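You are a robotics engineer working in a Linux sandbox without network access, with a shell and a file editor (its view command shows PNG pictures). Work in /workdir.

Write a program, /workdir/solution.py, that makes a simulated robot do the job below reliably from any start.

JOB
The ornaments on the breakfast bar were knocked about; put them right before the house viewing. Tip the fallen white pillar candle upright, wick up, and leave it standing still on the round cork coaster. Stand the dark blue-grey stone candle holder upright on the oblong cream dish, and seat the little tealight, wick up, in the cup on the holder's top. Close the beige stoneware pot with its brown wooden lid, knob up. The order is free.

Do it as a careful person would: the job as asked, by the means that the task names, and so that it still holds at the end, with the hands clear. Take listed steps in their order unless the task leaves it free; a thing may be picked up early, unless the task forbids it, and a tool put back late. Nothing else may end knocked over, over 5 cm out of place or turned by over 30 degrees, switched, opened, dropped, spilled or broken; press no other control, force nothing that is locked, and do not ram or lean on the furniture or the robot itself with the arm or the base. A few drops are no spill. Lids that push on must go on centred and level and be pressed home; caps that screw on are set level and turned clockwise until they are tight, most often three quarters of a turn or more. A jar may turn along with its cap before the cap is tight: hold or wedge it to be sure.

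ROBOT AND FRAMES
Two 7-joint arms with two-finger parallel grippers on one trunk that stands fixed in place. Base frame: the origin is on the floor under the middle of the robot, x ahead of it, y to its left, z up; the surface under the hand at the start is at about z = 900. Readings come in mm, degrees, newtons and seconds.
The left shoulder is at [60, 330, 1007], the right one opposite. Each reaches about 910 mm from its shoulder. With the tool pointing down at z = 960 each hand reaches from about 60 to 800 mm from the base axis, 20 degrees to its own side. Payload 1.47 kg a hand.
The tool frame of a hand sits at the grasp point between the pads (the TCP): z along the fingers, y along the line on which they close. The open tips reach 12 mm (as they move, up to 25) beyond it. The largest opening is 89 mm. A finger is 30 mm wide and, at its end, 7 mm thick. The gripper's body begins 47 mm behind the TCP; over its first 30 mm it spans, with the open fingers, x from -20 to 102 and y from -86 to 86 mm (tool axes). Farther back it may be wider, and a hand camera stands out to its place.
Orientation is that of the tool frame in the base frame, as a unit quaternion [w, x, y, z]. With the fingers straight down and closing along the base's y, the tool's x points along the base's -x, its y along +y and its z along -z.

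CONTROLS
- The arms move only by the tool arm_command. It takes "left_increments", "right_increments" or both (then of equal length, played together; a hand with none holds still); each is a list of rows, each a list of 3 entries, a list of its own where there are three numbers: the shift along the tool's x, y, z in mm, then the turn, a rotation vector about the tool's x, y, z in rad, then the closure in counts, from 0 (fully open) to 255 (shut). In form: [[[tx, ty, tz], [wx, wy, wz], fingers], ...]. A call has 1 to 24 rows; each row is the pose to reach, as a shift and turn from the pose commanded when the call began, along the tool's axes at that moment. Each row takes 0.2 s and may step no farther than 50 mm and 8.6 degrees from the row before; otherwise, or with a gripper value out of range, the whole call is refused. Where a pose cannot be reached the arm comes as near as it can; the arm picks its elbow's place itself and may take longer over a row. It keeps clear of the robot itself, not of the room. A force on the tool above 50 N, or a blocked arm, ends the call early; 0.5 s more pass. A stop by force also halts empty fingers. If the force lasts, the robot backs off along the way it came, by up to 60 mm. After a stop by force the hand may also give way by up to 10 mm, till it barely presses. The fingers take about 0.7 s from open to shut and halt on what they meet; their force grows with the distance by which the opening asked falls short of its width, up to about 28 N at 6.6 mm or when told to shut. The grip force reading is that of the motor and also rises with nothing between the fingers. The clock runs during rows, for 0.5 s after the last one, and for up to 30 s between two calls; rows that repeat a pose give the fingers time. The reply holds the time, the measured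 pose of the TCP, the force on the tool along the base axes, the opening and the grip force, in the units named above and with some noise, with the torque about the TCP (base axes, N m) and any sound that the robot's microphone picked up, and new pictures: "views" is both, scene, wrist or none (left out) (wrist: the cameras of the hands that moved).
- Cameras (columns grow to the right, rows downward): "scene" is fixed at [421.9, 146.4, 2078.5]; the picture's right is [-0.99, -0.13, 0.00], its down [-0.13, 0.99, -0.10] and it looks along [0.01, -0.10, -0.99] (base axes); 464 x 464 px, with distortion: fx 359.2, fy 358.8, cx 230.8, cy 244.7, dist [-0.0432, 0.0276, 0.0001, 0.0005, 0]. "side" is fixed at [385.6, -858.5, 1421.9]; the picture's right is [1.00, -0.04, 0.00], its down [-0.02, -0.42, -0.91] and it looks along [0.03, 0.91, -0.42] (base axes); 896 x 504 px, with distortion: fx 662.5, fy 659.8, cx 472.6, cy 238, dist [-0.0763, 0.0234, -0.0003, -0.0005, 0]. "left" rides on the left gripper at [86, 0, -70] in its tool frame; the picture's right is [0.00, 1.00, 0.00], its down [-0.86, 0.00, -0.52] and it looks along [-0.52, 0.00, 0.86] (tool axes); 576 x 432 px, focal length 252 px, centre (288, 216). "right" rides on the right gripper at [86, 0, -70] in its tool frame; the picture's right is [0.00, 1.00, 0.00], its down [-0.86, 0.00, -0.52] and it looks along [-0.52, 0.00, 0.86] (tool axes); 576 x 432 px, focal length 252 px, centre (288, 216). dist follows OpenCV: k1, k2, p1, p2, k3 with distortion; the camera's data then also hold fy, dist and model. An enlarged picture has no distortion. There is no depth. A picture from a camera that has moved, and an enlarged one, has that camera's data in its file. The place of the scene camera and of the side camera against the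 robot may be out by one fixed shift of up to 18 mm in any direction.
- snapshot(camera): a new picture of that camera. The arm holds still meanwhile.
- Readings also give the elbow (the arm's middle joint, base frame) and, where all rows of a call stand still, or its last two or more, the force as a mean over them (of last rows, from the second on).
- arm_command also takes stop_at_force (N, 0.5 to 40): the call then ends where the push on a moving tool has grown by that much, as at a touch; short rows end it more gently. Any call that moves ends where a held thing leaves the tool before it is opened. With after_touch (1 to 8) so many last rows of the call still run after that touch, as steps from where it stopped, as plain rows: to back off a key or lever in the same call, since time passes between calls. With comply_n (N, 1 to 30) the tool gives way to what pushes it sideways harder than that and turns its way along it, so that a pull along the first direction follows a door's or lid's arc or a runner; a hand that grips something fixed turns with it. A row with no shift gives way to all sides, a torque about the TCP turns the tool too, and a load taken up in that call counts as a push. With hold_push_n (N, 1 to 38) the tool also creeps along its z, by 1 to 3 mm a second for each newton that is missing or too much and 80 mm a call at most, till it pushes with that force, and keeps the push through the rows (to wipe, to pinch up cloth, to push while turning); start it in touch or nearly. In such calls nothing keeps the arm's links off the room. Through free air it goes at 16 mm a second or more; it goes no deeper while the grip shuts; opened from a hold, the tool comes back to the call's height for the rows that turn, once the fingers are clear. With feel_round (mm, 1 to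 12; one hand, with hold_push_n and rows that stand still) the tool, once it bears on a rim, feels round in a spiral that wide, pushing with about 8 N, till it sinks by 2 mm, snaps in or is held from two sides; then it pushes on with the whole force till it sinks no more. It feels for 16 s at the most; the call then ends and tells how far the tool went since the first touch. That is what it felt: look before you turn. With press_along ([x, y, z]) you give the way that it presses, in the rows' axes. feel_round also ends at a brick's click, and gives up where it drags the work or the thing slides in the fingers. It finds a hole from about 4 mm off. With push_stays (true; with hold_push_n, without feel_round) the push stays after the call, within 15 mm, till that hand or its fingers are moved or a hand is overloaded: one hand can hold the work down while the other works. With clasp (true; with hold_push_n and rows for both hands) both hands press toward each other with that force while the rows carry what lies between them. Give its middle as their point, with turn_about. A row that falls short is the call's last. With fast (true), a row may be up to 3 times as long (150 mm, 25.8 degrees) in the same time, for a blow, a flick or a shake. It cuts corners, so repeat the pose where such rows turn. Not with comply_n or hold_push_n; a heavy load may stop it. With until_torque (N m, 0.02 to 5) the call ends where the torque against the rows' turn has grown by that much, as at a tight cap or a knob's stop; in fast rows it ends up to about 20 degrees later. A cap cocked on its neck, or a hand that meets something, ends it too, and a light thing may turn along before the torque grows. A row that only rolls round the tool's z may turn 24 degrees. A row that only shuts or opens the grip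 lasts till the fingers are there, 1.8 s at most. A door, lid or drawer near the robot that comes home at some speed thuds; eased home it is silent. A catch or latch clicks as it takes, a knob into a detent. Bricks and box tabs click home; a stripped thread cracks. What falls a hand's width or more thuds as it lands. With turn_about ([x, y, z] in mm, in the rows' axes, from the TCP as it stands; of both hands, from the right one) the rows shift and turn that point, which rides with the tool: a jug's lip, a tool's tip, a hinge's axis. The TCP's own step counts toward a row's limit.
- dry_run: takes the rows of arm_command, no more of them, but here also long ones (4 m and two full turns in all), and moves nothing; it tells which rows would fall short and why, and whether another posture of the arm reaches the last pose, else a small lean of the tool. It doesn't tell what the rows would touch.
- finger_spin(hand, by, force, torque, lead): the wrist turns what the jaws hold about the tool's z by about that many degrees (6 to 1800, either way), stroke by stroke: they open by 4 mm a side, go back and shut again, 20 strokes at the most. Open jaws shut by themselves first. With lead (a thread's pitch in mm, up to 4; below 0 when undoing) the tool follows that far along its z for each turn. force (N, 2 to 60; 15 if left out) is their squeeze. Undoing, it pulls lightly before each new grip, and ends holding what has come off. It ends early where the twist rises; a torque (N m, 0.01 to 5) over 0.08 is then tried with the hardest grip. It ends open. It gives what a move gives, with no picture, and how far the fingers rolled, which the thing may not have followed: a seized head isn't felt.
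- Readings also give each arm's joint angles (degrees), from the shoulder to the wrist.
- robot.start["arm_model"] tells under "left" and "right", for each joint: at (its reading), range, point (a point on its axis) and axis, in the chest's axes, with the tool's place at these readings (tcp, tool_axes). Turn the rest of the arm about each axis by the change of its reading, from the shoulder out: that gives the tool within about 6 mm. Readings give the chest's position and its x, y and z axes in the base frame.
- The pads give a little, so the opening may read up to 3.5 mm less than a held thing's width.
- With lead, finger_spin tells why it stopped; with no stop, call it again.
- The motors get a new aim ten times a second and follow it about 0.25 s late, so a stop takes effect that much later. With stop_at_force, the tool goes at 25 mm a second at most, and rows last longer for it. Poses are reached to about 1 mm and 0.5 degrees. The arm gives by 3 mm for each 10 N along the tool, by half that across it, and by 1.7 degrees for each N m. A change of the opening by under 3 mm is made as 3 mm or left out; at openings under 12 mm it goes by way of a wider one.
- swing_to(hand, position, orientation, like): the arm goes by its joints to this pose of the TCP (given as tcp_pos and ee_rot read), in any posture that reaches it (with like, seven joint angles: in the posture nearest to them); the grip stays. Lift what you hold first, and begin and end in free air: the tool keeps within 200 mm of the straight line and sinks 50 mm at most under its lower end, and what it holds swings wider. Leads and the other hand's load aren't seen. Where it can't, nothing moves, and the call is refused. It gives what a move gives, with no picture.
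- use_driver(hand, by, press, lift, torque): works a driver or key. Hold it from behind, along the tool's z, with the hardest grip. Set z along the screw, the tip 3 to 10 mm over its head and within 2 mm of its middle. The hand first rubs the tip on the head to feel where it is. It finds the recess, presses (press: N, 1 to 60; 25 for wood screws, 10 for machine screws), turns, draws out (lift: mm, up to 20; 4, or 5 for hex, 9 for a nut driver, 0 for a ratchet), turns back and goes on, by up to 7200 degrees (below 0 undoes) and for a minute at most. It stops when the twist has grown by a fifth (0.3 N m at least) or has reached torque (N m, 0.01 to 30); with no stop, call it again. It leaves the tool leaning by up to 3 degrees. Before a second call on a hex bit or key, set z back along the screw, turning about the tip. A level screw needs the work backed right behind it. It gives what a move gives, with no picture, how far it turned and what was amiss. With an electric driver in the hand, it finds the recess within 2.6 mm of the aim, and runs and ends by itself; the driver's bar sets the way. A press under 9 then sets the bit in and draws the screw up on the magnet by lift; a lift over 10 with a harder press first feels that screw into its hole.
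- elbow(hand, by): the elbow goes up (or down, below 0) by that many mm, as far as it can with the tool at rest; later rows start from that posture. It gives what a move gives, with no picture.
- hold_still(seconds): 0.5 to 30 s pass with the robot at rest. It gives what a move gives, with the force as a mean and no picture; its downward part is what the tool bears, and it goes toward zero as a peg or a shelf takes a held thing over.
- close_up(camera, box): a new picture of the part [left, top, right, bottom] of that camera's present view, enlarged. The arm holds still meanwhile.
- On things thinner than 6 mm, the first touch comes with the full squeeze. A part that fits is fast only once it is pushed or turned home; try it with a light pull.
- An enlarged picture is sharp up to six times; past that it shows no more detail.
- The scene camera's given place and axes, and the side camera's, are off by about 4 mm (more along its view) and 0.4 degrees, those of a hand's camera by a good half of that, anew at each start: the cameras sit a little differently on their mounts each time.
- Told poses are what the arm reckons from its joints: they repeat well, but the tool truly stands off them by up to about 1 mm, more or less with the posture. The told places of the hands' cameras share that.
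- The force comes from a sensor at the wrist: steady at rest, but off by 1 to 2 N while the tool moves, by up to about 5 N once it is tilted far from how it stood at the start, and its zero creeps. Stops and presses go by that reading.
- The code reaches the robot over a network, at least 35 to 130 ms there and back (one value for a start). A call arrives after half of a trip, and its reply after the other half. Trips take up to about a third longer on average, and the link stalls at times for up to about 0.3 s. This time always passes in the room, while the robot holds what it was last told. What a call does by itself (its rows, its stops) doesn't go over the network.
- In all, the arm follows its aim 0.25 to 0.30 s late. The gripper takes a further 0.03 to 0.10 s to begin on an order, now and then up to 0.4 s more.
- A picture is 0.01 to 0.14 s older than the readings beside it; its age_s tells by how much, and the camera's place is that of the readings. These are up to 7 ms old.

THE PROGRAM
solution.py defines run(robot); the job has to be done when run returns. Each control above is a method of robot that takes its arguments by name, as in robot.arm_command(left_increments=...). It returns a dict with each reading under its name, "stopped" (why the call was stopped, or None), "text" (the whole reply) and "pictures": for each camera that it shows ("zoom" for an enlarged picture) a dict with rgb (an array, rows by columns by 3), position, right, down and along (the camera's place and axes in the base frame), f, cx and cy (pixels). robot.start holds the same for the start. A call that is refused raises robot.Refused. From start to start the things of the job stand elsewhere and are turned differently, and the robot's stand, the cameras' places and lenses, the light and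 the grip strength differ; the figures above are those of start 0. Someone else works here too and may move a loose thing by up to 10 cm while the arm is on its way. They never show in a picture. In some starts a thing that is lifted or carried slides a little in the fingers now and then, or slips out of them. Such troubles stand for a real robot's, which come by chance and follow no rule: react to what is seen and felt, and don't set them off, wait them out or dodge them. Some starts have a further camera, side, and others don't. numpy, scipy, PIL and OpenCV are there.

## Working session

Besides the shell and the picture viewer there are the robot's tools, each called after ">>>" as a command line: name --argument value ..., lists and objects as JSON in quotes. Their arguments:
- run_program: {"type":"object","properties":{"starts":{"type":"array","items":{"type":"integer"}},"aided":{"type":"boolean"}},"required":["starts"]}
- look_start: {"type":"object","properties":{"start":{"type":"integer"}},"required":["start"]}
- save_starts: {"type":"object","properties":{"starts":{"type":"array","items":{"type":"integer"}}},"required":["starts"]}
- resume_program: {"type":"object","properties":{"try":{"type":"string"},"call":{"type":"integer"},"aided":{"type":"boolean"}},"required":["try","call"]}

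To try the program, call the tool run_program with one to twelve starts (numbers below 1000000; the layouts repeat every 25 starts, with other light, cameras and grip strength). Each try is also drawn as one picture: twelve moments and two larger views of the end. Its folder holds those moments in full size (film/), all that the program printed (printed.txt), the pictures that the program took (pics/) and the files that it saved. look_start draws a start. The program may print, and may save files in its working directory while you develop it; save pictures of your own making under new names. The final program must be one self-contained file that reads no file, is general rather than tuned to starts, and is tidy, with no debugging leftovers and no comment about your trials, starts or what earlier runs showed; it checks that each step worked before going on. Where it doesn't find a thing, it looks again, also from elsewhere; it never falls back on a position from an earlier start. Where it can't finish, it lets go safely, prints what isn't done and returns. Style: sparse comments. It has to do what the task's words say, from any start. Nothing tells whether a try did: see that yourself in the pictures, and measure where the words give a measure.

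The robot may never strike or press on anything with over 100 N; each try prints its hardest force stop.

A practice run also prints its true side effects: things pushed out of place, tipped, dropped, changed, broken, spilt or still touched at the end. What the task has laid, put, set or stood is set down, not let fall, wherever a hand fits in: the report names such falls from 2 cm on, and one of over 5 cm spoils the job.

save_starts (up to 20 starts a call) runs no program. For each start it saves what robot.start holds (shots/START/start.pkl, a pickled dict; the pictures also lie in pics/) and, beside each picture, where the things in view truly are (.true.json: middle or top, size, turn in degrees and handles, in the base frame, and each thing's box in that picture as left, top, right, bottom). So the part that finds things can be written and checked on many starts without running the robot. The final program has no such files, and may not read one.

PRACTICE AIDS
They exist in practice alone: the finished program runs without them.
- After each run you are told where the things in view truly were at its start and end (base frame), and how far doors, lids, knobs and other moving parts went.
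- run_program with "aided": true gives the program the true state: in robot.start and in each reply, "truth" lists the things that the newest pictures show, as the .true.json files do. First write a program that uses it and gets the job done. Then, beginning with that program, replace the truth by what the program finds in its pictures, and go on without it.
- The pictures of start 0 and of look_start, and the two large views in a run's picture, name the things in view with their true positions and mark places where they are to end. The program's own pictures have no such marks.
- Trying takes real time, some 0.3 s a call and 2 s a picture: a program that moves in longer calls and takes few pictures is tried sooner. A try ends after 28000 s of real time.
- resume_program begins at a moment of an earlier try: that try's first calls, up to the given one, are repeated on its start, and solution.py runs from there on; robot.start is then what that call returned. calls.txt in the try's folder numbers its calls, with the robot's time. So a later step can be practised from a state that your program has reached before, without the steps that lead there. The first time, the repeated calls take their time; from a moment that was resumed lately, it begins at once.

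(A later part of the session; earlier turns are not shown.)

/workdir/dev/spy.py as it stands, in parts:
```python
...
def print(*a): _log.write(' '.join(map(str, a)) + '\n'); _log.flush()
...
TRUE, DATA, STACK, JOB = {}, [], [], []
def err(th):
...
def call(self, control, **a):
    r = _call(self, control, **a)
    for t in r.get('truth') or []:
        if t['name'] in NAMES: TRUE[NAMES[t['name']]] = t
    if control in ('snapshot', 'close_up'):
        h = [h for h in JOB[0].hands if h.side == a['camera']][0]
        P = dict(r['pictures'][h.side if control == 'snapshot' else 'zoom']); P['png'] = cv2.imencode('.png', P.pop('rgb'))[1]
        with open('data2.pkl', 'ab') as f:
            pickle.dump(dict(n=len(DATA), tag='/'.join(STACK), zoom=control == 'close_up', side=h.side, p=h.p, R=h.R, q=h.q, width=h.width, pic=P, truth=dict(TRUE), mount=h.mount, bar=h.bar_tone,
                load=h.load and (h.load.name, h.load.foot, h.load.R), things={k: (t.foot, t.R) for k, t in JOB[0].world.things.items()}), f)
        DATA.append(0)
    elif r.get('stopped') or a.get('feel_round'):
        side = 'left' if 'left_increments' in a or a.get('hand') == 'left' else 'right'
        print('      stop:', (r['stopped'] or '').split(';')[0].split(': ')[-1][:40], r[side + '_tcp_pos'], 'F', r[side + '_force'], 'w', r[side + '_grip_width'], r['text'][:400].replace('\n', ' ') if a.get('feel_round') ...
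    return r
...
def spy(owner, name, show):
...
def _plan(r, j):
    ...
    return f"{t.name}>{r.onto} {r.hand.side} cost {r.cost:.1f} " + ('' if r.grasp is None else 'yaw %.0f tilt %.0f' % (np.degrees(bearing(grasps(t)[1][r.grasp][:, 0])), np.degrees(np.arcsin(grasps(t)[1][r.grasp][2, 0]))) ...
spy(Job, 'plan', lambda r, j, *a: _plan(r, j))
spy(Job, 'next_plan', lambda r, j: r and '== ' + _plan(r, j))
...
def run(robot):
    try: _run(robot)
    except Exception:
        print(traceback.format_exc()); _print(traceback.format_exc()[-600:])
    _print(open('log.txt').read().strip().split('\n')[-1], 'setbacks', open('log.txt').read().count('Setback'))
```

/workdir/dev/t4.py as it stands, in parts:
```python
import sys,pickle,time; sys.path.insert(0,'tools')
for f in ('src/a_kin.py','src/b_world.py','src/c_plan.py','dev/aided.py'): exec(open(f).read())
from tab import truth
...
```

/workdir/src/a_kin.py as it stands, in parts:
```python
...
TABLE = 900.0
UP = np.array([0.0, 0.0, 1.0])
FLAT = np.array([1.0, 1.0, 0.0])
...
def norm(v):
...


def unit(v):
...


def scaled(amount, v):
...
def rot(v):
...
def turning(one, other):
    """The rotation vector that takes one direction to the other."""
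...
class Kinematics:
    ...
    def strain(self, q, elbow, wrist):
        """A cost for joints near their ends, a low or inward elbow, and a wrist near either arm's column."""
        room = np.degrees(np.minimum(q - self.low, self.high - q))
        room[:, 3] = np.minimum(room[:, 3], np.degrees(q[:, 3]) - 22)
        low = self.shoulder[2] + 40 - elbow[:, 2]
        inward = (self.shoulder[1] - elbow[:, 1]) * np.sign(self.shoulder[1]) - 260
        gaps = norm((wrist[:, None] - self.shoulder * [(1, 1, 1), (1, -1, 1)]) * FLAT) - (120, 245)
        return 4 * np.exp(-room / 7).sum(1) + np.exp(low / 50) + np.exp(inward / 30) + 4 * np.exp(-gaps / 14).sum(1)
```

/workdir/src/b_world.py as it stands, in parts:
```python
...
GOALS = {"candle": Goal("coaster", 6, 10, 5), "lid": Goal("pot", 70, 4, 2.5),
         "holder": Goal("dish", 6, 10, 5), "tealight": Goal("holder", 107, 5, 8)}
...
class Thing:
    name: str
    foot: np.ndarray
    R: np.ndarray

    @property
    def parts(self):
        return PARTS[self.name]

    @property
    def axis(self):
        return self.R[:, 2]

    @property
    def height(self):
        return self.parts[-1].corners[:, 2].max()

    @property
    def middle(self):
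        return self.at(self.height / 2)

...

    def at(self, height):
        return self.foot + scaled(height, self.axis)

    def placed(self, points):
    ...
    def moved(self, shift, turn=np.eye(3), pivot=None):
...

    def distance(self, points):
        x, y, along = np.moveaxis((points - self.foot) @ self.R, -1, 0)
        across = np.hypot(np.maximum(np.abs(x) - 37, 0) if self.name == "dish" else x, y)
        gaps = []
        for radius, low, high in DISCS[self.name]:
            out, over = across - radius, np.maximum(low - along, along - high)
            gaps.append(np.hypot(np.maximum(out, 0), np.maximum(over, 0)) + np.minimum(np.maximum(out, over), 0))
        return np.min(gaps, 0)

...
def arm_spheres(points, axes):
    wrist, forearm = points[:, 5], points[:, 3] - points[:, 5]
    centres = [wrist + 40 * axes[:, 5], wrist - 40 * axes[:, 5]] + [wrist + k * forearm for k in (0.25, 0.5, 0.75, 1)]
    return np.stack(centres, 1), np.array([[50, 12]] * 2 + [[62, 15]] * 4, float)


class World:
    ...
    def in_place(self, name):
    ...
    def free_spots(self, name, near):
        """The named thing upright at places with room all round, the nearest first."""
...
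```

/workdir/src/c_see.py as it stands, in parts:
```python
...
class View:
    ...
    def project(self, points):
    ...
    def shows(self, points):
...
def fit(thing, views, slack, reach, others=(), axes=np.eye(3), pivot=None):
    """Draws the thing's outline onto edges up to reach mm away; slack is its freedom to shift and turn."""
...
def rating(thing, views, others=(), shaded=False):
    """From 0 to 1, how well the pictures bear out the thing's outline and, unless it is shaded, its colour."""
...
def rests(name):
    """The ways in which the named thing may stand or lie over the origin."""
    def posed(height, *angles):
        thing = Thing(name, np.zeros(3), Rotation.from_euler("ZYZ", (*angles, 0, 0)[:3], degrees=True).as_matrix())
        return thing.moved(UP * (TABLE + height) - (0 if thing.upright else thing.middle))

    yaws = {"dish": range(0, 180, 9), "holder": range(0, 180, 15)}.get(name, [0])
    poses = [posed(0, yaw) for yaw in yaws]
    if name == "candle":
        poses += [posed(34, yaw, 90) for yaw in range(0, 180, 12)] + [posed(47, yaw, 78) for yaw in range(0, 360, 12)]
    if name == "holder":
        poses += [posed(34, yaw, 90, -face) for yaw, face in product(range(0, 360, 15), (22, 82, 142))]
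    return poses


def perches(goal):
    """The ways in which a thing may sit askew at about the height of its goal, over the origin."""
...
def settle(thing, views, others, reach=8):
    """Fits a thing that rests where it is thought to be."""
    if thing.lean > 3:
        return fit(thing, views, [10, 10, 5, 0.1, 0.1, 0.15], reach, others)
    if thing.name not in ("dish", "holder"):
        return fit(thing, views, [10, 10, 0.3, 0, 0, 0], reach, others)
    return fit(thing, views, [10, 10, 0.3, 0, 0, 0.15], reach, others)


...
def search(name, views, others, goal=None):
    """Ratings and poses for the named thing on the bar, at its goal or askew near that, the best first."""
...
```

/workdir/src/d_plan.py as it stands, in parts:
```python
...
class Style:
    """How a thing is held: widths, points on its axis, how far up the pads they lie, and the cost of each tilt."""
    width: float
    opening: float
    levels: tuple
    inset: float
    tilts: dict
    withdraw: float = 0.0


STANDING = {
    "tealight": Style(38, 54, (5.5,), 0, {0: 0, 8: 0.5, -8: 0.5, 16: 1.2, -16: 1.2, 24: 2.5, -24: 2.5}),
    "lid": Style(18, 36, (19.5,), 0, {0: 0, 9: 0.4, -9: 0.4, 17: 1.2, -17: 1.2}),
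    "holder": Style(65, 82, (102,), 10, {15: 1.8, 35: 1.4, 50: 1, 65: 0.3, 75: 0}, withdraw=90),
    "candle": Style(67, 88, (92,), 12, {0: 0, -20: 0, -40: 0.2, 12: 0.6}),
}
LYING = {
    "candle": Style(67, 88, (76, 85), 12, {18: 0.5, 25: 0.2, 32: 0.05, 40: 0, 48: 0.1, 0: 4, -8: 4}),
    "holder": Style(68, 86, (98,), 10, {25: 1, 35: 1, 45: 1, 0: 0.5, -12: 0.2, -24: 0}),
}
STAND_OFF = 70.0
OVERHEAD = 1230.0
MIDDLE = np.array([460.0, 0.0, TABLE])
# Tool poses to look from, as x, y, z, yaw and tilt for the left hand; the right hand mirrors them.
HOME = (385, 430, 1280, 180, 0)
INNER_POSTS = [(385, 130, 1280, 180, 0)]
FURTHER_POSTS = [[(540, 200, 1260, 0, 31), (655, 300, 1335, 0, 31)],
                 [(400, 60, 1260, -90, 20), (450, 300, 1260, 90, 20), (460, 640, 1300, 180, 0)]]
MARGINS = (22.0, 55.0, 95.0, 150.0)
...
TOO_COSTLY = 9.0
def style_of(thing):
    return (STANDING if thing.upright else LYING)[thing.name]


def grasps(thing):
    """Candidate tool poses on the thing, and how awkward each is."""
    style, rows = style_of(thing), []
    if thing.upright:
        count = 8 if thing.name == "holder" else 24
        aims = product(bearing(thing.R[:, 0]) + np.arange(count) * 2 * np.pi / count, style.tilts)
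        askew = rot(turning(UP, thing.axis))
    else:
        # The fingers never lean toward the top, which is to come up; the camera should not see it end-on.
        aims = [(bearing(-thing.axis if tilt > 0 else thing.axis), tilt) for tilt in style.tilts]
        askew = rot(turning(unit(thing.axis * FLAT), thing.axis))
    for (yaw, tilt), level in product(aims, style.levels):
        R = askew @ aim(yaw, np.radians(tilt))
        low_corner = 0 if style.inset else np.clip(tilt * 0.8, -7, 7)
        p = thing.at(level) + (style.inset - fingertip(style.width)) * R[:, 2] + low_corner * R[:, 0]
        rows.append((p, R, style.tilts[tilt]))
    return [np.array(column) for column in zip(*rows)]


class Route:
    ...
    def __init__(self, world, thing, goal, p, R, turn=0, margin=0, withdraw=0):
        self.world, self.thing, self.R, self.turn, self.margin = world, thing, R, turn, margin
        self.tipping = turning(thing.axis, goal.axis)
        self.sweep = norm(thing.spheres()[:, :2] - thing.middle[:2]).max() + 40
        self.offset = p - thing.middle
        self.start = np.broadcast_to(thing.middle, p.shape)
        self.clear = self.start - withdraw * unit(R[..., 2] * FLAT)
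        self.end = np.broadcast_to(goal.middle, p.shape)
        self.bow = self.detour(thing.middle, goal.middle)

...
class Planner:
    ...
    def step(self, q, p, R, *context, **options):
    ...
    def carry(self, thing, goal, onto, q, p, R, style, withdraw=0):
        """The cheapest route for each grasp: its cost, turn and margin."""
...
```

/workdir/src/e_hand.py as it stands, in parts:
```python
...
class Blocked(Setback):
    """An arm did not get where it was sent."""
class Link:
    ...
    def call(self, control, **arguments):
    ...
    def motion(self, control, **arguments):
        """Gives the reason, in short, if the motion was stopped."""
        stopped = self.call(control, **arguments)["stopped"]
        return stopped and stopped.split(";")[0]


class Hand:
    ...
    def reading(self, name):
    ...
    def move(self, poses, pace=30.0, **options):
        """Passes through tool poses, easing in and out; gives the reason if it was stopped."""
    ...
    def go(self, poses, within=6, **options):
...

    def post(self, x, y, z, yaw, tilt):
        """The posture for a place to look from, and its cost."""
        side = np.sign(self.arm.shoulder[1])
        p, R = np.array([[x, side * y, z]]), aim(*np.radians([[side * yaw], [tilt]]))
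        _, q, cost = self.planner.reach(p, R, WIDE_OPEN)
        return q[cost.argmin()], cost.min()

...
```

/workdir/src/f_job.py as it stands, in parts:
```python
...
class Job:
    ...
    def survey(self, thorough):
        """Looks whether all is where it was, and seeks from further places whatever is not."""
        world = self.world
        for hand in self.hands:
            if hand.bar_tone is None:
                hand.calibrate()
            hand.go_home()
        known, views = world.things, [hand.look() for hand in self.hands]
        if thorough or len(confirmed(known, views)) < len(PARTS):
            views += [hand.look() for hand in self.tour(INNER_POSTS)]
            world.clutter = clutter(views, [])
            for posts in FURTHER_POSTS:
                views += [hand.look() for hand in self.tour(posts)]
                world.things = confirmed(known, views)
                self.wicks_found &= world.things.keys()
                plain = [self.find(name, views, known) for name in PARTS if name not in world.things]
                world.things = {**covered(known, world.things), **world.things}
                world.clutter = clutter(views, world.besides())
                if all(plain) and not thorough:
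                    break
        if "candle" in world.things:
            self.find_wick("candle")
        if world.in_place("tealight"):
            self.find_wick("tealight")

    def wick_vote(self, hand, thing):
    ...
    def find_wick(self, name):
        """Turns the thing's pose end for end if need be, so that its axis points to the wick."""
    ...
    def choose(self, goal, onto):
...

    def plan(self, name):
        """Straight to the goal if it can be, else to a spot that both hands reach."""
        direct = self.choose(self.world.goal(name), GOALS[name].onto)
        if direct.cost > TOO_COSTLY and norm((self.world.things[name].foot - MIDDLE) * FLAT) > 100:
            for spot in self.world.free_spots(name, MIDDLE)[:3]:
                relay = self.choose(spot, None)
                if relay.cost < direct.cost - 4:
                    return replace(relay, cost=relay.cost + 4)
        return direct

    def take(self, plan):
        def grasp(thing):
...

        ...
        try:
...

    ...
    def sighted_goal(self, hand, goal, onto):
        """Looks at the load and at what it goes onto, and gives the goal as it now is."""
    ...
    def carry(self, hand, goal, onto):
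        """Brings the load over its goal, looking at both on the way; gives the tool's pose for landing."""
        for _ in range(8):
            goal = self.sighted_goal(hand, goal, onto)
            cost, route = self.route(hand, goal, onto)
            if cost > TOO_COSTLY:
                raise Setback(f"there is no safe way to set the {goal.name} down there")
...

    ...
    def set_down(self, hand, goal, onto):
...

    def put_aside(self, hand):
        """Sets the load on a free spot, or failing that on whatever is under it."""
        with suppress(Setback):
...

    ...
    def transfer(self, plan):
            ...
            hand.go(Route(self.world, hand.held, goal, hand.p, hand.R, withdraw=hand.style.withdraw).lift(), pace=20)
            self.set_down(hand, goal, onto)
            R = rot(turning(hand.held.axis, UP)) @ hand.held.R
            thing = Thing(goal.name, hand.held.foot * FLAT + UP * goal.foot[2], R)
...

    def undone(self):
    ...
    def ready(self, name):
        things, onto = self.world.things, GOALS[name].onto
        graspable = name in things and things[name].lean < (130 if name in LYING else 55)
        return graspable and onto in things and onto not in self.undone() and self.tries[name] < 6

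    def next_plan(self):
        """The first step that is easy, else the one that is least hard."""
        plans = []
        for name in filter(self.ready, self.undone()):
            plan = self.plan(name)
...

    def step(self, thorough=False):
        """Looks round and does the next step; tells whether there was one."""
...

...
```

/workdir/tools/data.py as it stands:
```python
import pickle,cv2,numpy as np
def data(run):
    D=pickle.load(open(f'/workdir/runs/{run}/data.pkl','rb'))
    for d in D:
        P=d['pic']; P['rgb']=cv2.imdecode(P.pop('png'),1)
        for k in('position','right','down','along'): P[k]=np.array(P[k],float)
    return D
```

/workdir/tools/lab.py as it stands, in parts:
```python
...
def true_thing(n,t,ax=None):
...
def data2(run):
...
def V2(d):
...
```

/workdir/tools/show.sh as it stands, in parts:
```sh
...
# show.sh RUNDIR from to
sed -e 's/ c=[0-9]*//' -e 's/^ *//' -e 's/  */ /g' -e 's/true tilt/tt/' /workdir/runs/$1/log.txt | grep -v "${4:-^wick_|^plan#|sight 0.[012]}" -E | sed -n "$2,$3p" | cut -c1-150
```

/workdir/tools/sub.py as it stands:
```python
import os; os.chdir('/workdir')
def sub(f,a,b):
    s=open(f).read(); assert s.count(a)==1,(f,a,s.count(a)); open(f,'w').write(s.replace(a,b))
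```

View /workdir/dev/m1.png

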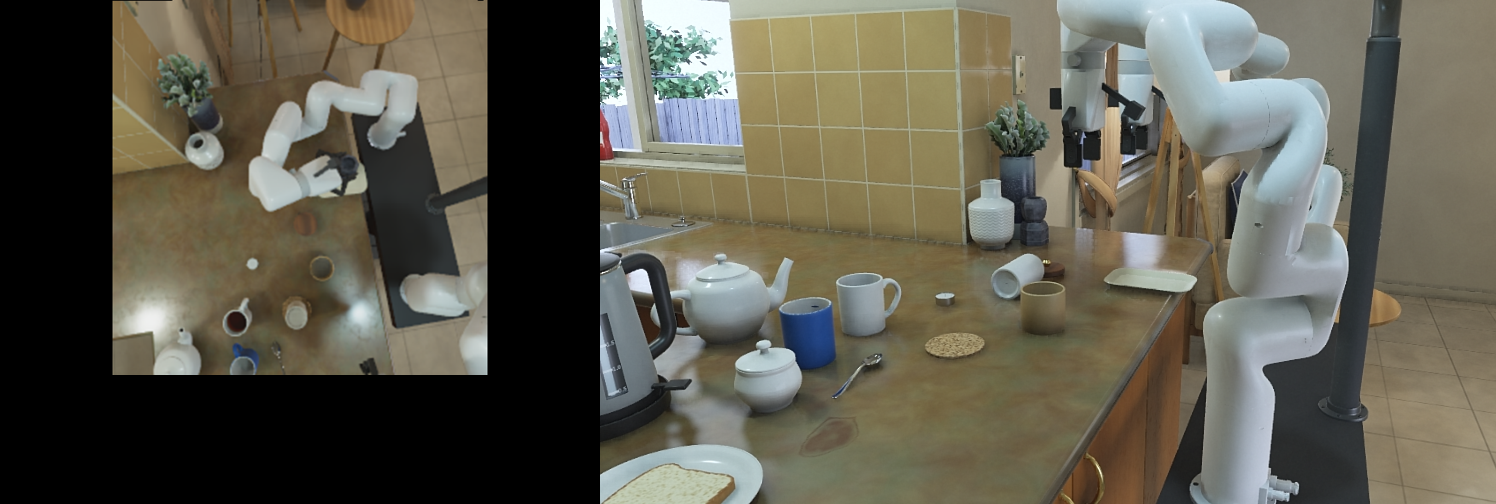

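```bash
cd /workdir && cat > /tmp/e3.py <<'EOF'
exec(open('tools/sub.py').read())
# arm model
sub('src/b_world.py', '''    wrist, forearm = points[:, 5], points[:, 3] - points[:, 5]
    centres = [wrist + 40 * axes[:, 5], wrist - 40 * axes[:, 5]] + [wrist + k * forearm for k in (0.25, 0.5, 0.75, 1)]
    return np.stack(centres, 1), np.array([[50, 12]] * 2 + [[62, 15]] * 4, float)
''', '''    elbow, wrist = points[:, 3], points[:, 5]
    forearm = scaled(((elbow - wrist) * axes[:, 4]).sum(1), axes[:, 4])
    centres = [wrist + k * axes[:, 5] for k in (-40, 40)] + [elbow + k * axes[:, 3] for k in (-85, 85)]
    centres += [wrist + k * forearm for k in (0.25, 0.5, 0.75, 1)]
    return np.stack(centres, 1), np.array([[50, 12]] * 2 + [[62, 15]] * 6, float)
''')
sub('src/a_kin.py', "low = self.shoulder[2] + 40 - elbow[:, 2]", "low = self.shoulder[2] + 100 - elbow[:, 2]")
sub('src/a_kin.py', "np.exp(low / 50)", "np.exp(low / 35)")
sub('src/e_hand.py', '''        """Gives the reason, in short, if the motion was stopped."""
        stopped = self.call(control, **arguments)["stopped"]
        return stopped and stopped.split(";")[0]
''', '''        """Gives the reason, in short, if the motion was stopped by what the tool felt."""
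        stopped = (self.call(control, **arguments)["stopped"] or "").split(";")[0]
        if "blocked" in stopped:
            raise Blocked(stopped)
        return stopped
''')
sub('src/e_hand.py', '''    def post(self, x''', '''    def raise_elbow(self):
        sag = self.arm.shoulder[2] + 190 - self.reading("elbow")[2]
        if sag > 70:
            self.link.motion("elbow", hand=self.side, by=float(sag))

    def post(self, x''')
sub('src/f_job.py', '''        for _ in range(8):
            goal = self.sighted_goal(hand, goal, onto)
''', '''        for _ in range(8):
            hand.raise_elbow()
            goal = self.sighted_goal(hand, goal, onto)
''')
# tumbled things
sub('src/b_world.py', '''    @property
    def top(self):
        return max(self.placed(part.corners)[:, 2].max() for part in self.parts)
''', '''    @property
    def corners(self):
        return self.placed(np.concatenate([part.corners for part in self.parts]))

    @property
    def top(self):
        return self.corners[:, 2].max()
''')
sub('src/b_world.py', '''    def at(self, height):
''', '''    @property
    def overturned(self):
        return self.lean > 130

    def at(self, height):
''')
sub('src/b_world.py', '''    def distance(self, points):
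''', '''    def tipped(self, lean):
        thing = self.moved(0, rot(np.radians([lean, 0, 0])))
        return thing.moved(UP * (TABLE - thing.corners[:, 2].min()))

    def distance(self, points):
''')
sub('src/c_see.py', '''    return poses


def perches''', '''    if name == "lid":
        poses += [posed(16, 0, 180)] + [posed(17, yaw, 153) for yaw in range(0, 360, 30)]
    if name == "tealight":
        poses += [posed(19, yaw, 90) for yaw in range(0, 180, 20)]
    return poses


def perches''')
sub('src/d_plan.py', '''    withdraw: float = 0.0
''', '''    withdraw: float = 0.0
    end_lean: float = 0.0
''')
sub('src/d_plan.py', '''-12: 0.2, -24: 0}),
}
''', '''-12: 0.2, -24: 0}),
    "tealight": Style(38, 54, (7.5,), 4, {10: 0.5, 25: 0, 40: 0, -10: 0.5, -25: 0, -40: 0}, end_lean=30),
}
# One grasp cannot turn these right over: they are let go at a lean from which they settle.
OVERTURNED = {
    "lid": Style(82, 89, (10,), 9, {54: 0, 60: 0}, end_lean=74),
    "tealight": Style(38, 54, (7,), 0, {50: 0, 56: 0}, end_lean=90),
    "candle": Style(67, 88, (35,), 12, {50: 0, 60: 0}, end_lean=90),
}
''')
sub('src/d_plan.py', '''    return (STANDING if thing.upright else LYING)[thing.name]''', '''    return (STANDING if thing.upright else OVERTURNED if thing.overturned else LYING).get(thing.name)''')
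sub('src/d_plan.py', '''    if thing.upright:
        count''', '''    if thing.upright or thing.overturned:
        count''')
sub('src/d_plan.py', "askew = rot(turning(UP, thing.axis))", "askew = rot(turning(UP if thing.upright else -UP, thing.axis))")
sub('src/d_plan.py', '''        self.tipping = turning(thing.axis, goal.axis)
''', '''        leaning = thing.axis if thing.lean < 168 else -R[..., 2]
        self.tipping = np.radians(thing.lean - goal.lean) * unit(np.cross(leaning, UP))
''')
sub('src/f_job.py', '''        if "candle" in world.things:
            self.find_wick("candle")
        if world.in_place("tealight"):
            self.find_wick("tealight")
''', '''        for name in ("candle", "tealight"):
            if name in world.things and (self.tries[name] or not world.things[name].upright):
                self.find_wick(name)
''')
s=open('src/f_job.py').read()
a=s.index('    def plan(self, name):'); b=s.index('    def take(self, plan):')
s=s[:a]+'''    def options(self, name):
        """Plans to take the thing to its goal, or to a free spot where it is tipped or handed on."""
        thing, spots = self.world.things[name], self.world.free_spots(name, MIDDLE)[:3]
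        if style_of(thing).end_lean:
            return [self.choose(spot.tipped(style_of(thing).end_lean), None) for spot in spots]
        direct = self.choose(self.world.goal(name), GOALS[name].onto)
        if direct.cost < TOO_COSTLY or norm((thing.foot - MIDDLE) * FLAT) < 100:
            return [direct]
        relays = [self.choose(spot, None) for spot in spots]
        return [direct] + [replace(relay, cost=relay.cost + 4) for relay in relays]

'''+s[b:]
a=s.index('        plans = []\n        for name in filter'); b=s.index('    def step(self, thorough')
s=s[:a]+'''        plans = [plan for name in filter(self.ready, self.undone()) for plan in self.options(name)]
        return min((plan for plan in plans if plan.cost < 2 * TOO_COSTLY), default=None,
                   key=lambda plan: max(plan.cost, 4) + 2 * (self.tries[plan.goal.name] // 2))

'''+s[b:]
open('src/f_job.py','w').write(s)
sub('src/f_job.py', "graspable = name in things and things[name].lean < (130 if name in LYING else 55)", "graspable = name in things and style_of(things[name])")
sub('src/f_job.py', '''    def put_aside(self, hand):
''', '''    def tip_down(self, hand, goal):
        p, R = self.carry(hand, goal, None)
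        hand.go([(p + UP * 15, R)])
        hand.move([(p - UP * 2, R)], pace=2, stop_at_force=3)

    def put_aside(self, hand):
''')
sub('src/f_job.py', '''            self.set_down(hand, goal, onto)
            R = rot''', '''            if hand.style.end_lean:
                return self.tip_down(hand, goal)
            self.set_down(hand, goal, onto)
            R = rot''')
# spy
sub('dev/spy.py', "spy(Job, 'plan', lambda r, j, *a: _plan(r, j))", "spy(Job, 'options', lambda r, j, *a: ' | '.join(_plan(x, j) for x in r))\nspy(Job, 'tip_down', lambda r, j, h, g: f'at {h.p} ' + err(h.held))")
sub('dev/spy.py', '''    elif r.get('stopped') or''', '''    elif control == 'elbow' or 'leant' in r['text']:
        print('      ARM', control, a.get('by'), r['left_elbow'], r['right_elbow'], [l for l in r['text'].split('\\n') if 'leant' in l or 'press of' in l])
    elif r.get('stopped') or''')
sub('dev/spy.py', '''open('log.txt').read().count('Setback'))''', '''open('log.txt').read().count('Setback'), 'ARM', open('log.txt').read().count('ARM'), [l for l in JOB[0].link.readings['text'].split('\\n') if 'press of' in l])''')
EOF
python /tmp/e3.py && ./build.sh dev/spy.py && export OMP_NUM_THREADS=1 && python dev/t25.py 025_start55:tealight:94 025_start55:tealight:90 025_start55:tealight:11 025_start55:lid:11
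```

```text
1480 solution.py
025_start55:tealight:94 8 6s [0.31 0.29 0.27 0.24 0.23 0.22 0.22 0.18 0.14 0.14 0.13 0.12 0.07] err [365.41 697.77  -0.76] lean 79.4/90 yaw 8
025_start55:tealight:90 8 5s [0.4  0.39 0.38 0.38 0.37 0.35 0.34 0.15 0.14 0.09 0.09 0.08 0.07] err [-104.27  648.01   -5.64] lean 90.8/90 yaw 53
025_start55:tealight:11 8 5s [0.56 0.38 0.37 0.36 0.34 0.32 0.31 0.17 0.15 0.14 0.13 0.12 0.02] err [-0.95 -1.18  0.05] lean 0.0/0 yaw 5
025_start55:lid:11 8 10s [0.52 0.52 0.5  0.47 0.4  0.33 0.33 0.22 0.21 0.2  0.18 0.17 0.17] err [-0.63  1.25 -9.54] lean 172.9/0 yaw 111
```

```bash
cd /workdir && export OMP_NUM_THREADS=1 && cat > dev/t30.py <<'EOF'
exec(open('/workdir/tools/lab.py').read())
D=data2('025_start55'); S=[d for d in D[83:95] if not d['zoom']]; V=[V2(d) for d in S]
t=S[0]['truth']['tealight']; print(t)
T={k:true_thing(k,t) for k,t in S[0]['truth'].items()}; others=[v for k,v in T.items() if k!='tealight']
F=search('tealight',V[:8],others)
for m,th in F: print(f'{m:.2f}',th.middle,th.axis,[round(float(rating(th,[v],others)),2) for v in V if v.shows(th.middle)>0])
rows=[]
for c in [np.array(t['centre'],float),F[0][1].middle,F[2][1].middle]:
    row=[]
    for v in V:
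        px=v.project(c)
        if v.shows(c)>0.9 and len(row)<8:
            x,y=px.real,px.imag; row.append(cv2.resize(cv2.getRectSubPix(v.rgb[:,:,::-1].copy(),(64,64),(float(x),float(y))),(192,192),interpolation=cv2.INTER_CUBIC))
    rows.append(np.hstack(row+[np.zeros((192,192,3),'uint8')]*(8-len(row))))
cv2.imwrite('/workdir/dev/m1.png',np.vstack(rows))
EOF
python dev/t30.py
```

```text
{'name': 'tealight', 'centre': [342.0, -98.0, 925.0], 'size': [38.0, 38.0, 17.0], 'yaw': 155.0, 'tilt': 90, 'foot_top_z': [900.0, 951.0]}
0.40 [237.38 550.02 919.37] [ 1.   -0.01 -0.01] [0.4, 0.11]
0.39 [237.31 444.96 927.33] [ 1.   -0.05  0.04] [0.36, 0.38, 0.16, 0.12]
0.38 [237.08 611.55 919.09] [ 1.   -0.05 -0.  ] [0.38]
0.38 [236.01 511.04 916.62] [ 1.   -0.08  0.02] [0.36, 0.34, 0.06, 0.13]
0.37 [236.31 491.2  918.83] [ 0.99 -0.1   0.01] [0.31, 0.39, 0.01, 0.13]
0.35 [236.54 472.57 921.26] [ 1.   -0.1   0.02] [0.3, 0.36, 0.06, 0.07]
0.34 [238.93 526.11 919.11] [ 0.99  0.   -0.12] [0.34, 0.12]
```

View /workdir/dev/m1.png

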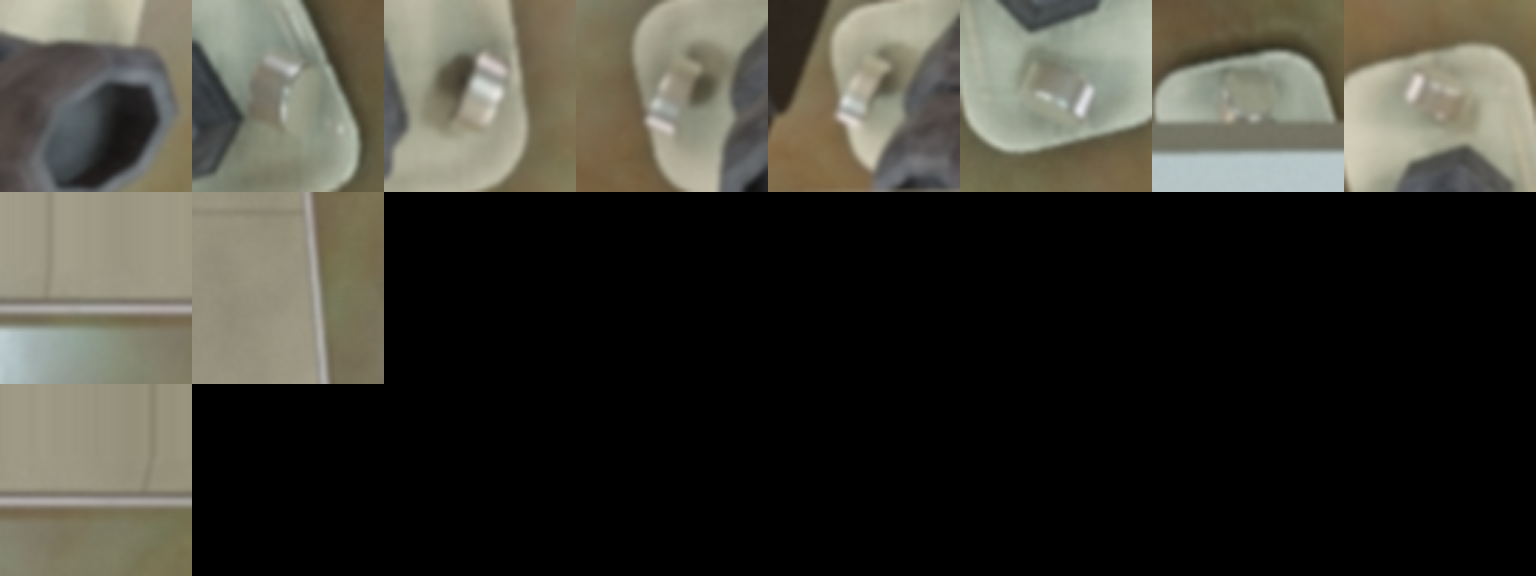

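```bash
cd /workdir && export OMP_NUM_THREADS=1 && cat > /tmp/e4.py <<'EOF'
exec(open('tools/sub.py').read())
sub('src/c_see.py', '''    if name == "tealight":
        poses += [posed(19, yaw, 90) for yaw in range(0, 180, 20)]
''', '')
sub('src/c_see.py', '''    if thing.lean > 3:
        return fit(thing, views, [10, 10, 5, 0.1, 0.1, 0.15], reach, others)
    if thing.name not in ("dish", "holder"):
        return fit(thing, views, [10, 10, 0.3, 0, 0, 0], reach, others)
    return fit(thing, views, [10, 10, 0.3, 0, 0, 0.15], reach, others)
''', '''    if thing.lean > 3 and not thing.overturned:
        return fit(thing, views, [10, 10, 5, 0.1, 0.1, 0.15], reach, others)
    spin = 0.15 if thing.name in ("dish", "holder") or thing.overturned else 0
    return fit(thing, views, [10, 10, 0.3, 0, 0, spin], reach, others)
''')
s=open('src/d_plan.py').read()
a=s.index('    "tealight": Style(38, 54, (7.5,)'); b=s.index('STAND_OFF = 70')
s=s[:a]+'''}
# One grasp cannot turn the lid right over: it is let go at a lean from which it settles knob up.
OVERTURNED = {"lid": Style(82, 89, (10,), 9, {54: 0, 60: 0}, end_lean=74)}
'''+s[b:]
open('src/d_plan.py','w').write(s)
sub('src/f_job.py', '''        for name in ("candle", "tealight"):
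            if name in world.things and (self.tries[name] or not world.things[name].upright):
                self.find_wick(name)
''', '''        if "candle" in world.things:
            self.find_wick("candle")
        if world.in_place("tealight"):
            self.find_wick("tealight")
''')
EOF
python /tmp/e4.py && ./build.sh dev/spy.py && cat > dev/t31.py <<'EOF'
exec(open('/workdir/tools/lab.py').read())
# first survey of each run: best upright against best overturned lid
for run in sys.argv[1:]:
    run=run.split('/')[-1]
    try: D=data2(run)
    except Exception: continue
    S=[d for d in D[:16] if d['tag']=='survey'][:8]; V=[V2(d) for d in S]
    T={k:true_thing(k,t) for k,t in S[-1]['truth'].items()}
    F=search('lid',V,[v for k,v in T.items() if k!='lid'])
    up=max([m for m,t in F if t.upright and norm(t.middle-T['lid'].middle)<6],default=0); ov=max([m for m,t in F if not t.upright],default=0)
    print(f"{run[9:]}:{up:.2f}/{ov:.2f}/{sum(t.upright for m,t in F)}",end=' ',flush=True)
EOF
(python dev/t31.py runs/024_start* runs/018_start* > /tmp/a.txt & python dev/t31.py runs/025_start* runs/026_start* > /tmp/b.txt; wait; cat /tmp/a.txt /tmp/b.txt)
```

```text
1473 solution.py
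58:0.46/0.37/2 59:0.50/0.34/1 60:0.46/0.36/1 61:0.45/0.37/1 62:0.48/0.34/1 63:0.40/0.37/1 64:0.42/0.35/2 65:0.45/0.32/1 66:0.47/0.31/1 67:0.44/0.34/1 68:0.48/0.38/1 69:0.48/0.34/1 32:0.49/0.35/1 40:0.47/0.32/1 50:0.46/0.33/1 51:0.42/0.31/1 52:0.44/0.34/2 53:0.45/0.32/1 54:0.47/0.34/1 55:0.48/0.36/1 56:0.44/0.33/1 57:0.48/0.36/1 55:0.48/0.36/1 65:0.46/0.31/1 70:0.50/0.35/1 71:0.48/0.31/2 72:0.48/0.32/1 73:0.45/0.32/1 74:0.48/0.37/1 75:0.46/0.36/1 76:0.43/0.32/2 77:0.47/0.37/1 78:0.49/0.34/1 79:0.50/0.36/1 55:0.48/0.35/1 73:0.46/0.32/1 80:0.47/0.36/1 81:0.46/0.33/1 82:0.47/0.32/1 83:0.47/0.38/1 84:0.47/0.36/1 85:0.46/0.36/1 86:0.46/0.31/1 87:0.46/0.35/1 88:0.45/0.35/1 89:0.47/0.39/1 
```

>>> resume_program --try "028_start108" --call 83 --aided true

```text
start 108: the program ran to its end; ended at 1046 s after 315 calls; force stops 0; side effects: none; picture: runs/030_start108/film.png
truly, at the start (base frame, mm): pillar candle middle [556.0, 5.0, 934.0], turned -2.0 degrees; coaster middle [535.0, 304.0, 903.0], turned -42.0 degrees; stone candle holder middle [684.0, -372.0, 962.0], turned -68.0 degrees; butter dish middle [305.0, -129.0, 908.0], turned 179.0 degrees; tealight middle [663.0, 122.0, 908.0], turned -67.0 degrees; candle holder cup top [684.0, -372.0, 1007.0], turned -90.0 degrees; wooden lid middle [550.0, -135.0, 916.0], turned -89.0 degrees; stoneware pot middle [429.0, 172.0, 937.0], turned 167.0 degrees
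truly, at the end (base frame, mm): pillar candle middle [535.0, 304.0, 965.0], turned -82.0 degrees; coaster middle [536.0, 303.0, 903.0], turned -42.0 degrees; stone candle holder middle [305.0, -130.0, 968.0], turned 58.0 degrees; butter dish middle [305.0, -129.0, 908.0], turned 179.0 degrees; tealight middle [305.0, -129.0, 1022.0], turned -68.0 degrees; candle holder cup top [305.0, -130.0, 1013.0], turned 36.0 degrees; wooden lid middle [430.0, 171.0, 986.0], turned 147.0 degrees; stoneware pot middle [429.0, 172.0, 937.0], turned 167.0 degrees; leaf bunch middle [750.0, -420.0, 1092.0], turned -90.0 degrees; teaspoon middle [615.0, 460.0, 907.0], turned -82.0 degrees
Not done: the candle is not upright in its place on the coaster. setbacks 1 ARM 1 []
```

```bash
cd /workdir && sed -e 's/ c=[0-9]*//' -e 's/  */ /g' runs/030_start108/log.txt | grep -vE "confirmed|wick_|check_target|search#.*(pot|dish|tealight|holder|candle) " | cut -c1-200 | head -75
```

```text
 search#11 t=245 0.18 0.17* 0.16* 0.15* 0.15* 0.14* 0.13* coaster [563.9 621.2 903. ] lean 0.0 ERR [ 27.9 318.2 0. ] true tilt 0
 search#11 t=245 0.53 0.37 0.36 0.35 0.34 0.31 0.29 0.21* 0.21* 0.19* 0.19* 0.19* 0.18* lid [456.6 14.3 916.1] lean 179.8 ERR [-1.4 0.3 0.1] true tilt 180
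 search#15 t=297 0.18 0.16* 0.15* 0.14* 0.13* 0.13* 0.11* coaster [563.9 620.5 903.1] lean 0.0 ERR [ 27.9 317.5 0.1] true tilt 0
 search#15 t=297 0.52 0.39 0.38 0.36 0.35 0.34 0.33 0.20* 0.18* 0.17* 0.17* 0.17* 0.16* lid [456.8 14.4 916.3] lean 179.8 ERR [-1.2 0.4 0.3] true tilt 180
survey#18 t=297 undone candle lid holder tealight
 options#18 t=297 lid>None left cost 1.8 yaw 30 tilt 60 | lid>None left cost 1.8 yaw 30 tilt 60 | lid>None left cost 1.8 yaw 30 tilt 60
 options#18 t=297 holder>dish right cost 1.8 yaw 1 tilt 75
next_plan#18 t=297 == lid>None left cost 1.8 yaw 30 tilt 60
 rating 0.56 lid [457.7 14.3 916.7] lean 179.8 ERR [-0.3 0.3 0.7] true tilt 180
 rating 0.47 lid [457.1 14. 917.5] lean 179.8 ERR [-0.9 -0. 1.5] true tilt 180
take#20 t=352 width 83.6 lid [457.1 13.9 917.5] lean 180.0 ERR [-0.9 -0.1 1.5] true tilt 180
 in_grip#21 t=353 0.50 moved 1.4 lid [457.5 14.3 941.4] lean 177.1 ERR [-0.5 -0.7 3.4] true tilt 180
 route#21 t=353 cost 0.8 turn 22 margin 55.0 bow 0
 in_grip#22 t=358 0.64 moved 0.5 lid [499.5 -10.7 970.7] lean 74.1 ERR [ 1.5 2.3 -0.3] true tilt 77
 route#22 t=358 cost 0.8 turn 0 margin 55.0 bow 0
 stop: the force on the tool changed by as much [505.8, -4.2, 945.9] F [0.0, -0.4, 0.0] w 83.6 
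tip_down#22 t=362 at [505.8 -4.2 945.9] lid [500.7 -10.7 942.9] lean 73.7 ERR [ 1.7 2.3 -0.1] true tilt 77
 search#30 t=419 0.17 0.17* 0.17* 0.15* 0.14* 0.13* 0.13* coaster [564.6 621.3 903. ] lean 0.0 ERR [ 28.6 318.3 0. ] true tilt 0
 search#30 t=419 0.48 0.34 0.31 0.31 0.31 0.29 0.28 0.22* 0.22* 0.20* 0.20* 0.20* 0.18* lid [534.2 18.6 915.8] lean 0.0 ERR [ 0.2 -0.4 -0.2] true tilt 0
 search#34 t=452 0.17 0.17* 0.15* 0.14* 0.14* 0.14* 0.13* coaster [564.7 620.5 903. ] lean 0.0 ERR [ 28.7 317.5 0. ] true tilt 0
 search#34 t=452 0.49 0.37 0.33 0.33 0.32 0.30 0.29 0.21* 0.19* 0.19* 0.18* 0.17* 0.16* lid [534.3 18.9 915.8] lean 0.0 ERR [ 0.3 -0.1 -0.2] true tilt 0
survey#34 t=452 undone candle lid holder tealight
 options#34 t=452 lid>pot left cost 0.7 yaw 30 tilt 0
 options#34 t=452 holder>dish right cost 1.8 yaw 1 tilt 75
next_plan#34 t=452 == lid>pot left cost 0.7 yaw 30 tilt 0
 rating 0.52 lid [534.5 19.1 916.1] lean 0.0 ERR [0.5 0.1 0.1] true tilt 0
 rating 0.47 lid [534.6 19.4 916.5] lean 0.0 ERR [0.6 0.4 0.5] true tilt 0
take#36 t=488 width 18.6 lid [535.1 18.5 916.5] lean 0.4 ERR [1.1 0.5 0.5] true tilt 0
 stop: the held thing left the tool [535.2, 18.6, 966.4] F [-0.2, 0.2, -0.5] w 7.6 
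Setback: stopped in row 4 (left hand): the held thing left the tool
 search#44 t=546 0.18 0.18* 0.16* 0.16* 0.14* 0.14* 0.13* coaster [835.8 441.5 903. ] lean 0.0 ERR [299.8 138.5 -0. ] true tilt 0
 search#44 t=546 0.49 0.35 0.32 0.31 0.31 0.30 0.30 0.23* 0.23* 0.22* 0.20* 0.19* 0.17* lid [526.6 15.3 915.9] lean 0.0 ERR [ 0.6 -0.7 -0.1] true tilt 0
 search#48 t=580 0.18 0.18* 0.14* 0.14* 0.14* 0.14* 0.14* coaster [564.2 621.7 903.1] lean 0.0 ERR [ 28.2 318.7 0.1] true tilt 0
 search#48 t=580 0.49 0.38 0.34 0.34 0.32 0.31 0.30 0.22* 0.20* 0.19* 0.18* 0.18* 0.17* lid [526.6 15.7 915.9] lean 0.0 ERR [ 0.6 -0.3 -0.1] true tilt 0
survey#48 t=580 undone candle lid holder tealight
 options#48 t=580 lid>pot left cost 0.7 yaw 30 tilt 0
 options#48 t=580 holder>dish right cost 1.4 yaw 1 tilt 75
next_plan#48 t=580 == holder>dish right cost 1.4 yaw 1 tilt 75
 rating 0.58 holder [ 684.5 -371.3 961.9] lean 0.0 ERR [ 0.5 0.7 -0.1] true tilt 0
 rating 0.55 holder [ 684.6 -371.6 961.9] lean 0.0 ERR [ 0.6 0.4 -0.1] true tilt 0
take#50 t=619 width 67.3 holder [ 684.6 -371.9 961.9] lean 0.2 ERR [-0.4 0.1 -0.1] true tilt 0
in_grip#51 t=621 0.55 moved 0.4 holder [ 595. -371.2 983.4] lean 0.2 ERR [-0. 0.8 0.4] true tilt 0
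route#51 t=621 cost 0.9 turn 112 margin 55.0 bow 0
in_grip#52 t=624 0.57 moved 1.5 holder [ 522.5 -311.1 1016. ] lean 0.5 ERR [0.5 0.9 0. ] true tilt 1
in_grip#53 t=627 0.58 moved 0.2 holder [ 449.7 -249.1 1015.2] lean 0.4 ERR [-0.3 0.9 0.2] true tilt 0
 ARM elbow 229.0 [78.1, 275.8, 1299.0] [-51.0, -532.9, 1194.0] []
in_grip#54 t=632 0.55 moved 0.7 holder [ 377.5 -190.1 1015. ] lean 0.4 ERR [-0.5 0.9 -0. ] true tilt 1
route#54 t=632 cost 0.5 turn 45 margin 22.0 bow 0
in_grip#55 t=636 0.58 moved 0.1 holder [ 304.8 -129.9 997.1] lean 0.3 ERR [-1.2 0.1 0.1] true tilt 0
route#55 t=636 cost 0.3 turn 0 margin 22.0 bow 0
in_grip#56 t=640 0.56 moved 0.0 holder [ 304.2 -129.1 980.3] lean 0.1 ERR [-0.8 -0.1 0.3] true tilt 0
 stop: the force on the tool changed by as much [310.4, -136.2, 1013.2] F [-0.2, 1.2, -5.8] w 66.9 
 in_grip#57 t=644 0.55 moved 0.1 holder [ 304.6 -129.5 969. ] lean 0.3 ERR [-0.4 0.5 0. ] true tilt 0
lower#57 t=644 True foot [-0.4 -0.4 0.2] lean 0.3
check_placed#58 t=648 0.61 in place True holder [ 304.5 -129.4 969. ] lean 0.4 ERR [-0.5 0.6 1. ] true tilt 0
 search#66 t=705 0.18 0.17* 0.17* 0.15* 0.14* 0.14* 0.13* coaster [564. 621.2 903. ] lean 0.0 ERR [ 28. 318.2 0. ] true tilt 0
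 search#70 t=728 0.19 0.15* 0.15* 0.14* 0.14* 0.14* 0.13* coaster [564.2 620.8 903. ] lean 0.0 ERR [ 28.2 317.8 0. ] true tilt 0
survey#70 t=728 undone candle lid tealight
 options#70 t=728 lid>pot left cost 0.7 yaw 30 tilt 0
 options#70 t=728 tealight>holder left cost 1.1 yaw -60 tilt 8
next_plan#70 t=728 == tealight>holder left cost 1.1 yaw -60 tilt 8
 rating 0.47 tealight [663.2 121.6 907.9] lean 0.0 ERR [ 0.2 -0.4 -0.1] true tilt 0
 rating 0.47 tealight [663.4 121.9 908.1] lean 0.0 ERR [ 0.4 -0.1 0.1] true tilt 0
take#72 t=757 width 37.6 tealight [662.9 121.6 908.1] lean 0.1 ERR [-0.1 -0.4 -0.9] true tilt 0
in_grip#73 t=759 0.54 moved 0.7 tealight [663.2 121.7 930.5] lean 0.4 ERR [ 0.2 -0.3 0.5] true tilt 0
route#73 t=759 cost 0.4 turn 0 margin 22.0 bow 158
in_grip#74 t=763 0.52 moved 5.3 tealight [ 437.5 -156.1 984.8] lean 0.7 ERR [ 0.5 -0.1 -0.2] true tilt 0
route#74 t=763 cost 0.2 turn 0 margin 22.0 bow 0
in_grip#75 t=766 0.51 moved 2.3 tealight [ 304.8 -130.2 1061.4] lean 0.5 ERR [-0.2 -1.2 1.4] true tilt 1
route#75 t=766 cost 0.2 turn 0 margin 22.0 bow 0
in_grip#76 t=769 0.52 moved 0.9 tealight [ 305.8 -131.5 1047.1] lean 0.0 ERR [ 0.8 -1.5 2.1] true tilt 0
 stop: the force on the tool changed by as much [306.6, -133.3, 1056.8] F [-0.4, 0.5, -0.2] w 37.6 
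 in_grip#77 t=773 0.38 moved 0.7 tealight [ 305.7 -131.6 1033.4] lean 0.6 ERR [ 0.7 -1.6 3.4] true tilt 0
lower#77 t=773 True foot [ 0.3 -0.6 11.4] lean 0.6 tip -0.4
check_placed#78 t=776 0.59 in place True tealight [ 304.6 -128.9 1020.8] lean 1.6 ERR [-0.4 0.1 -1.2] true tilt 0
```

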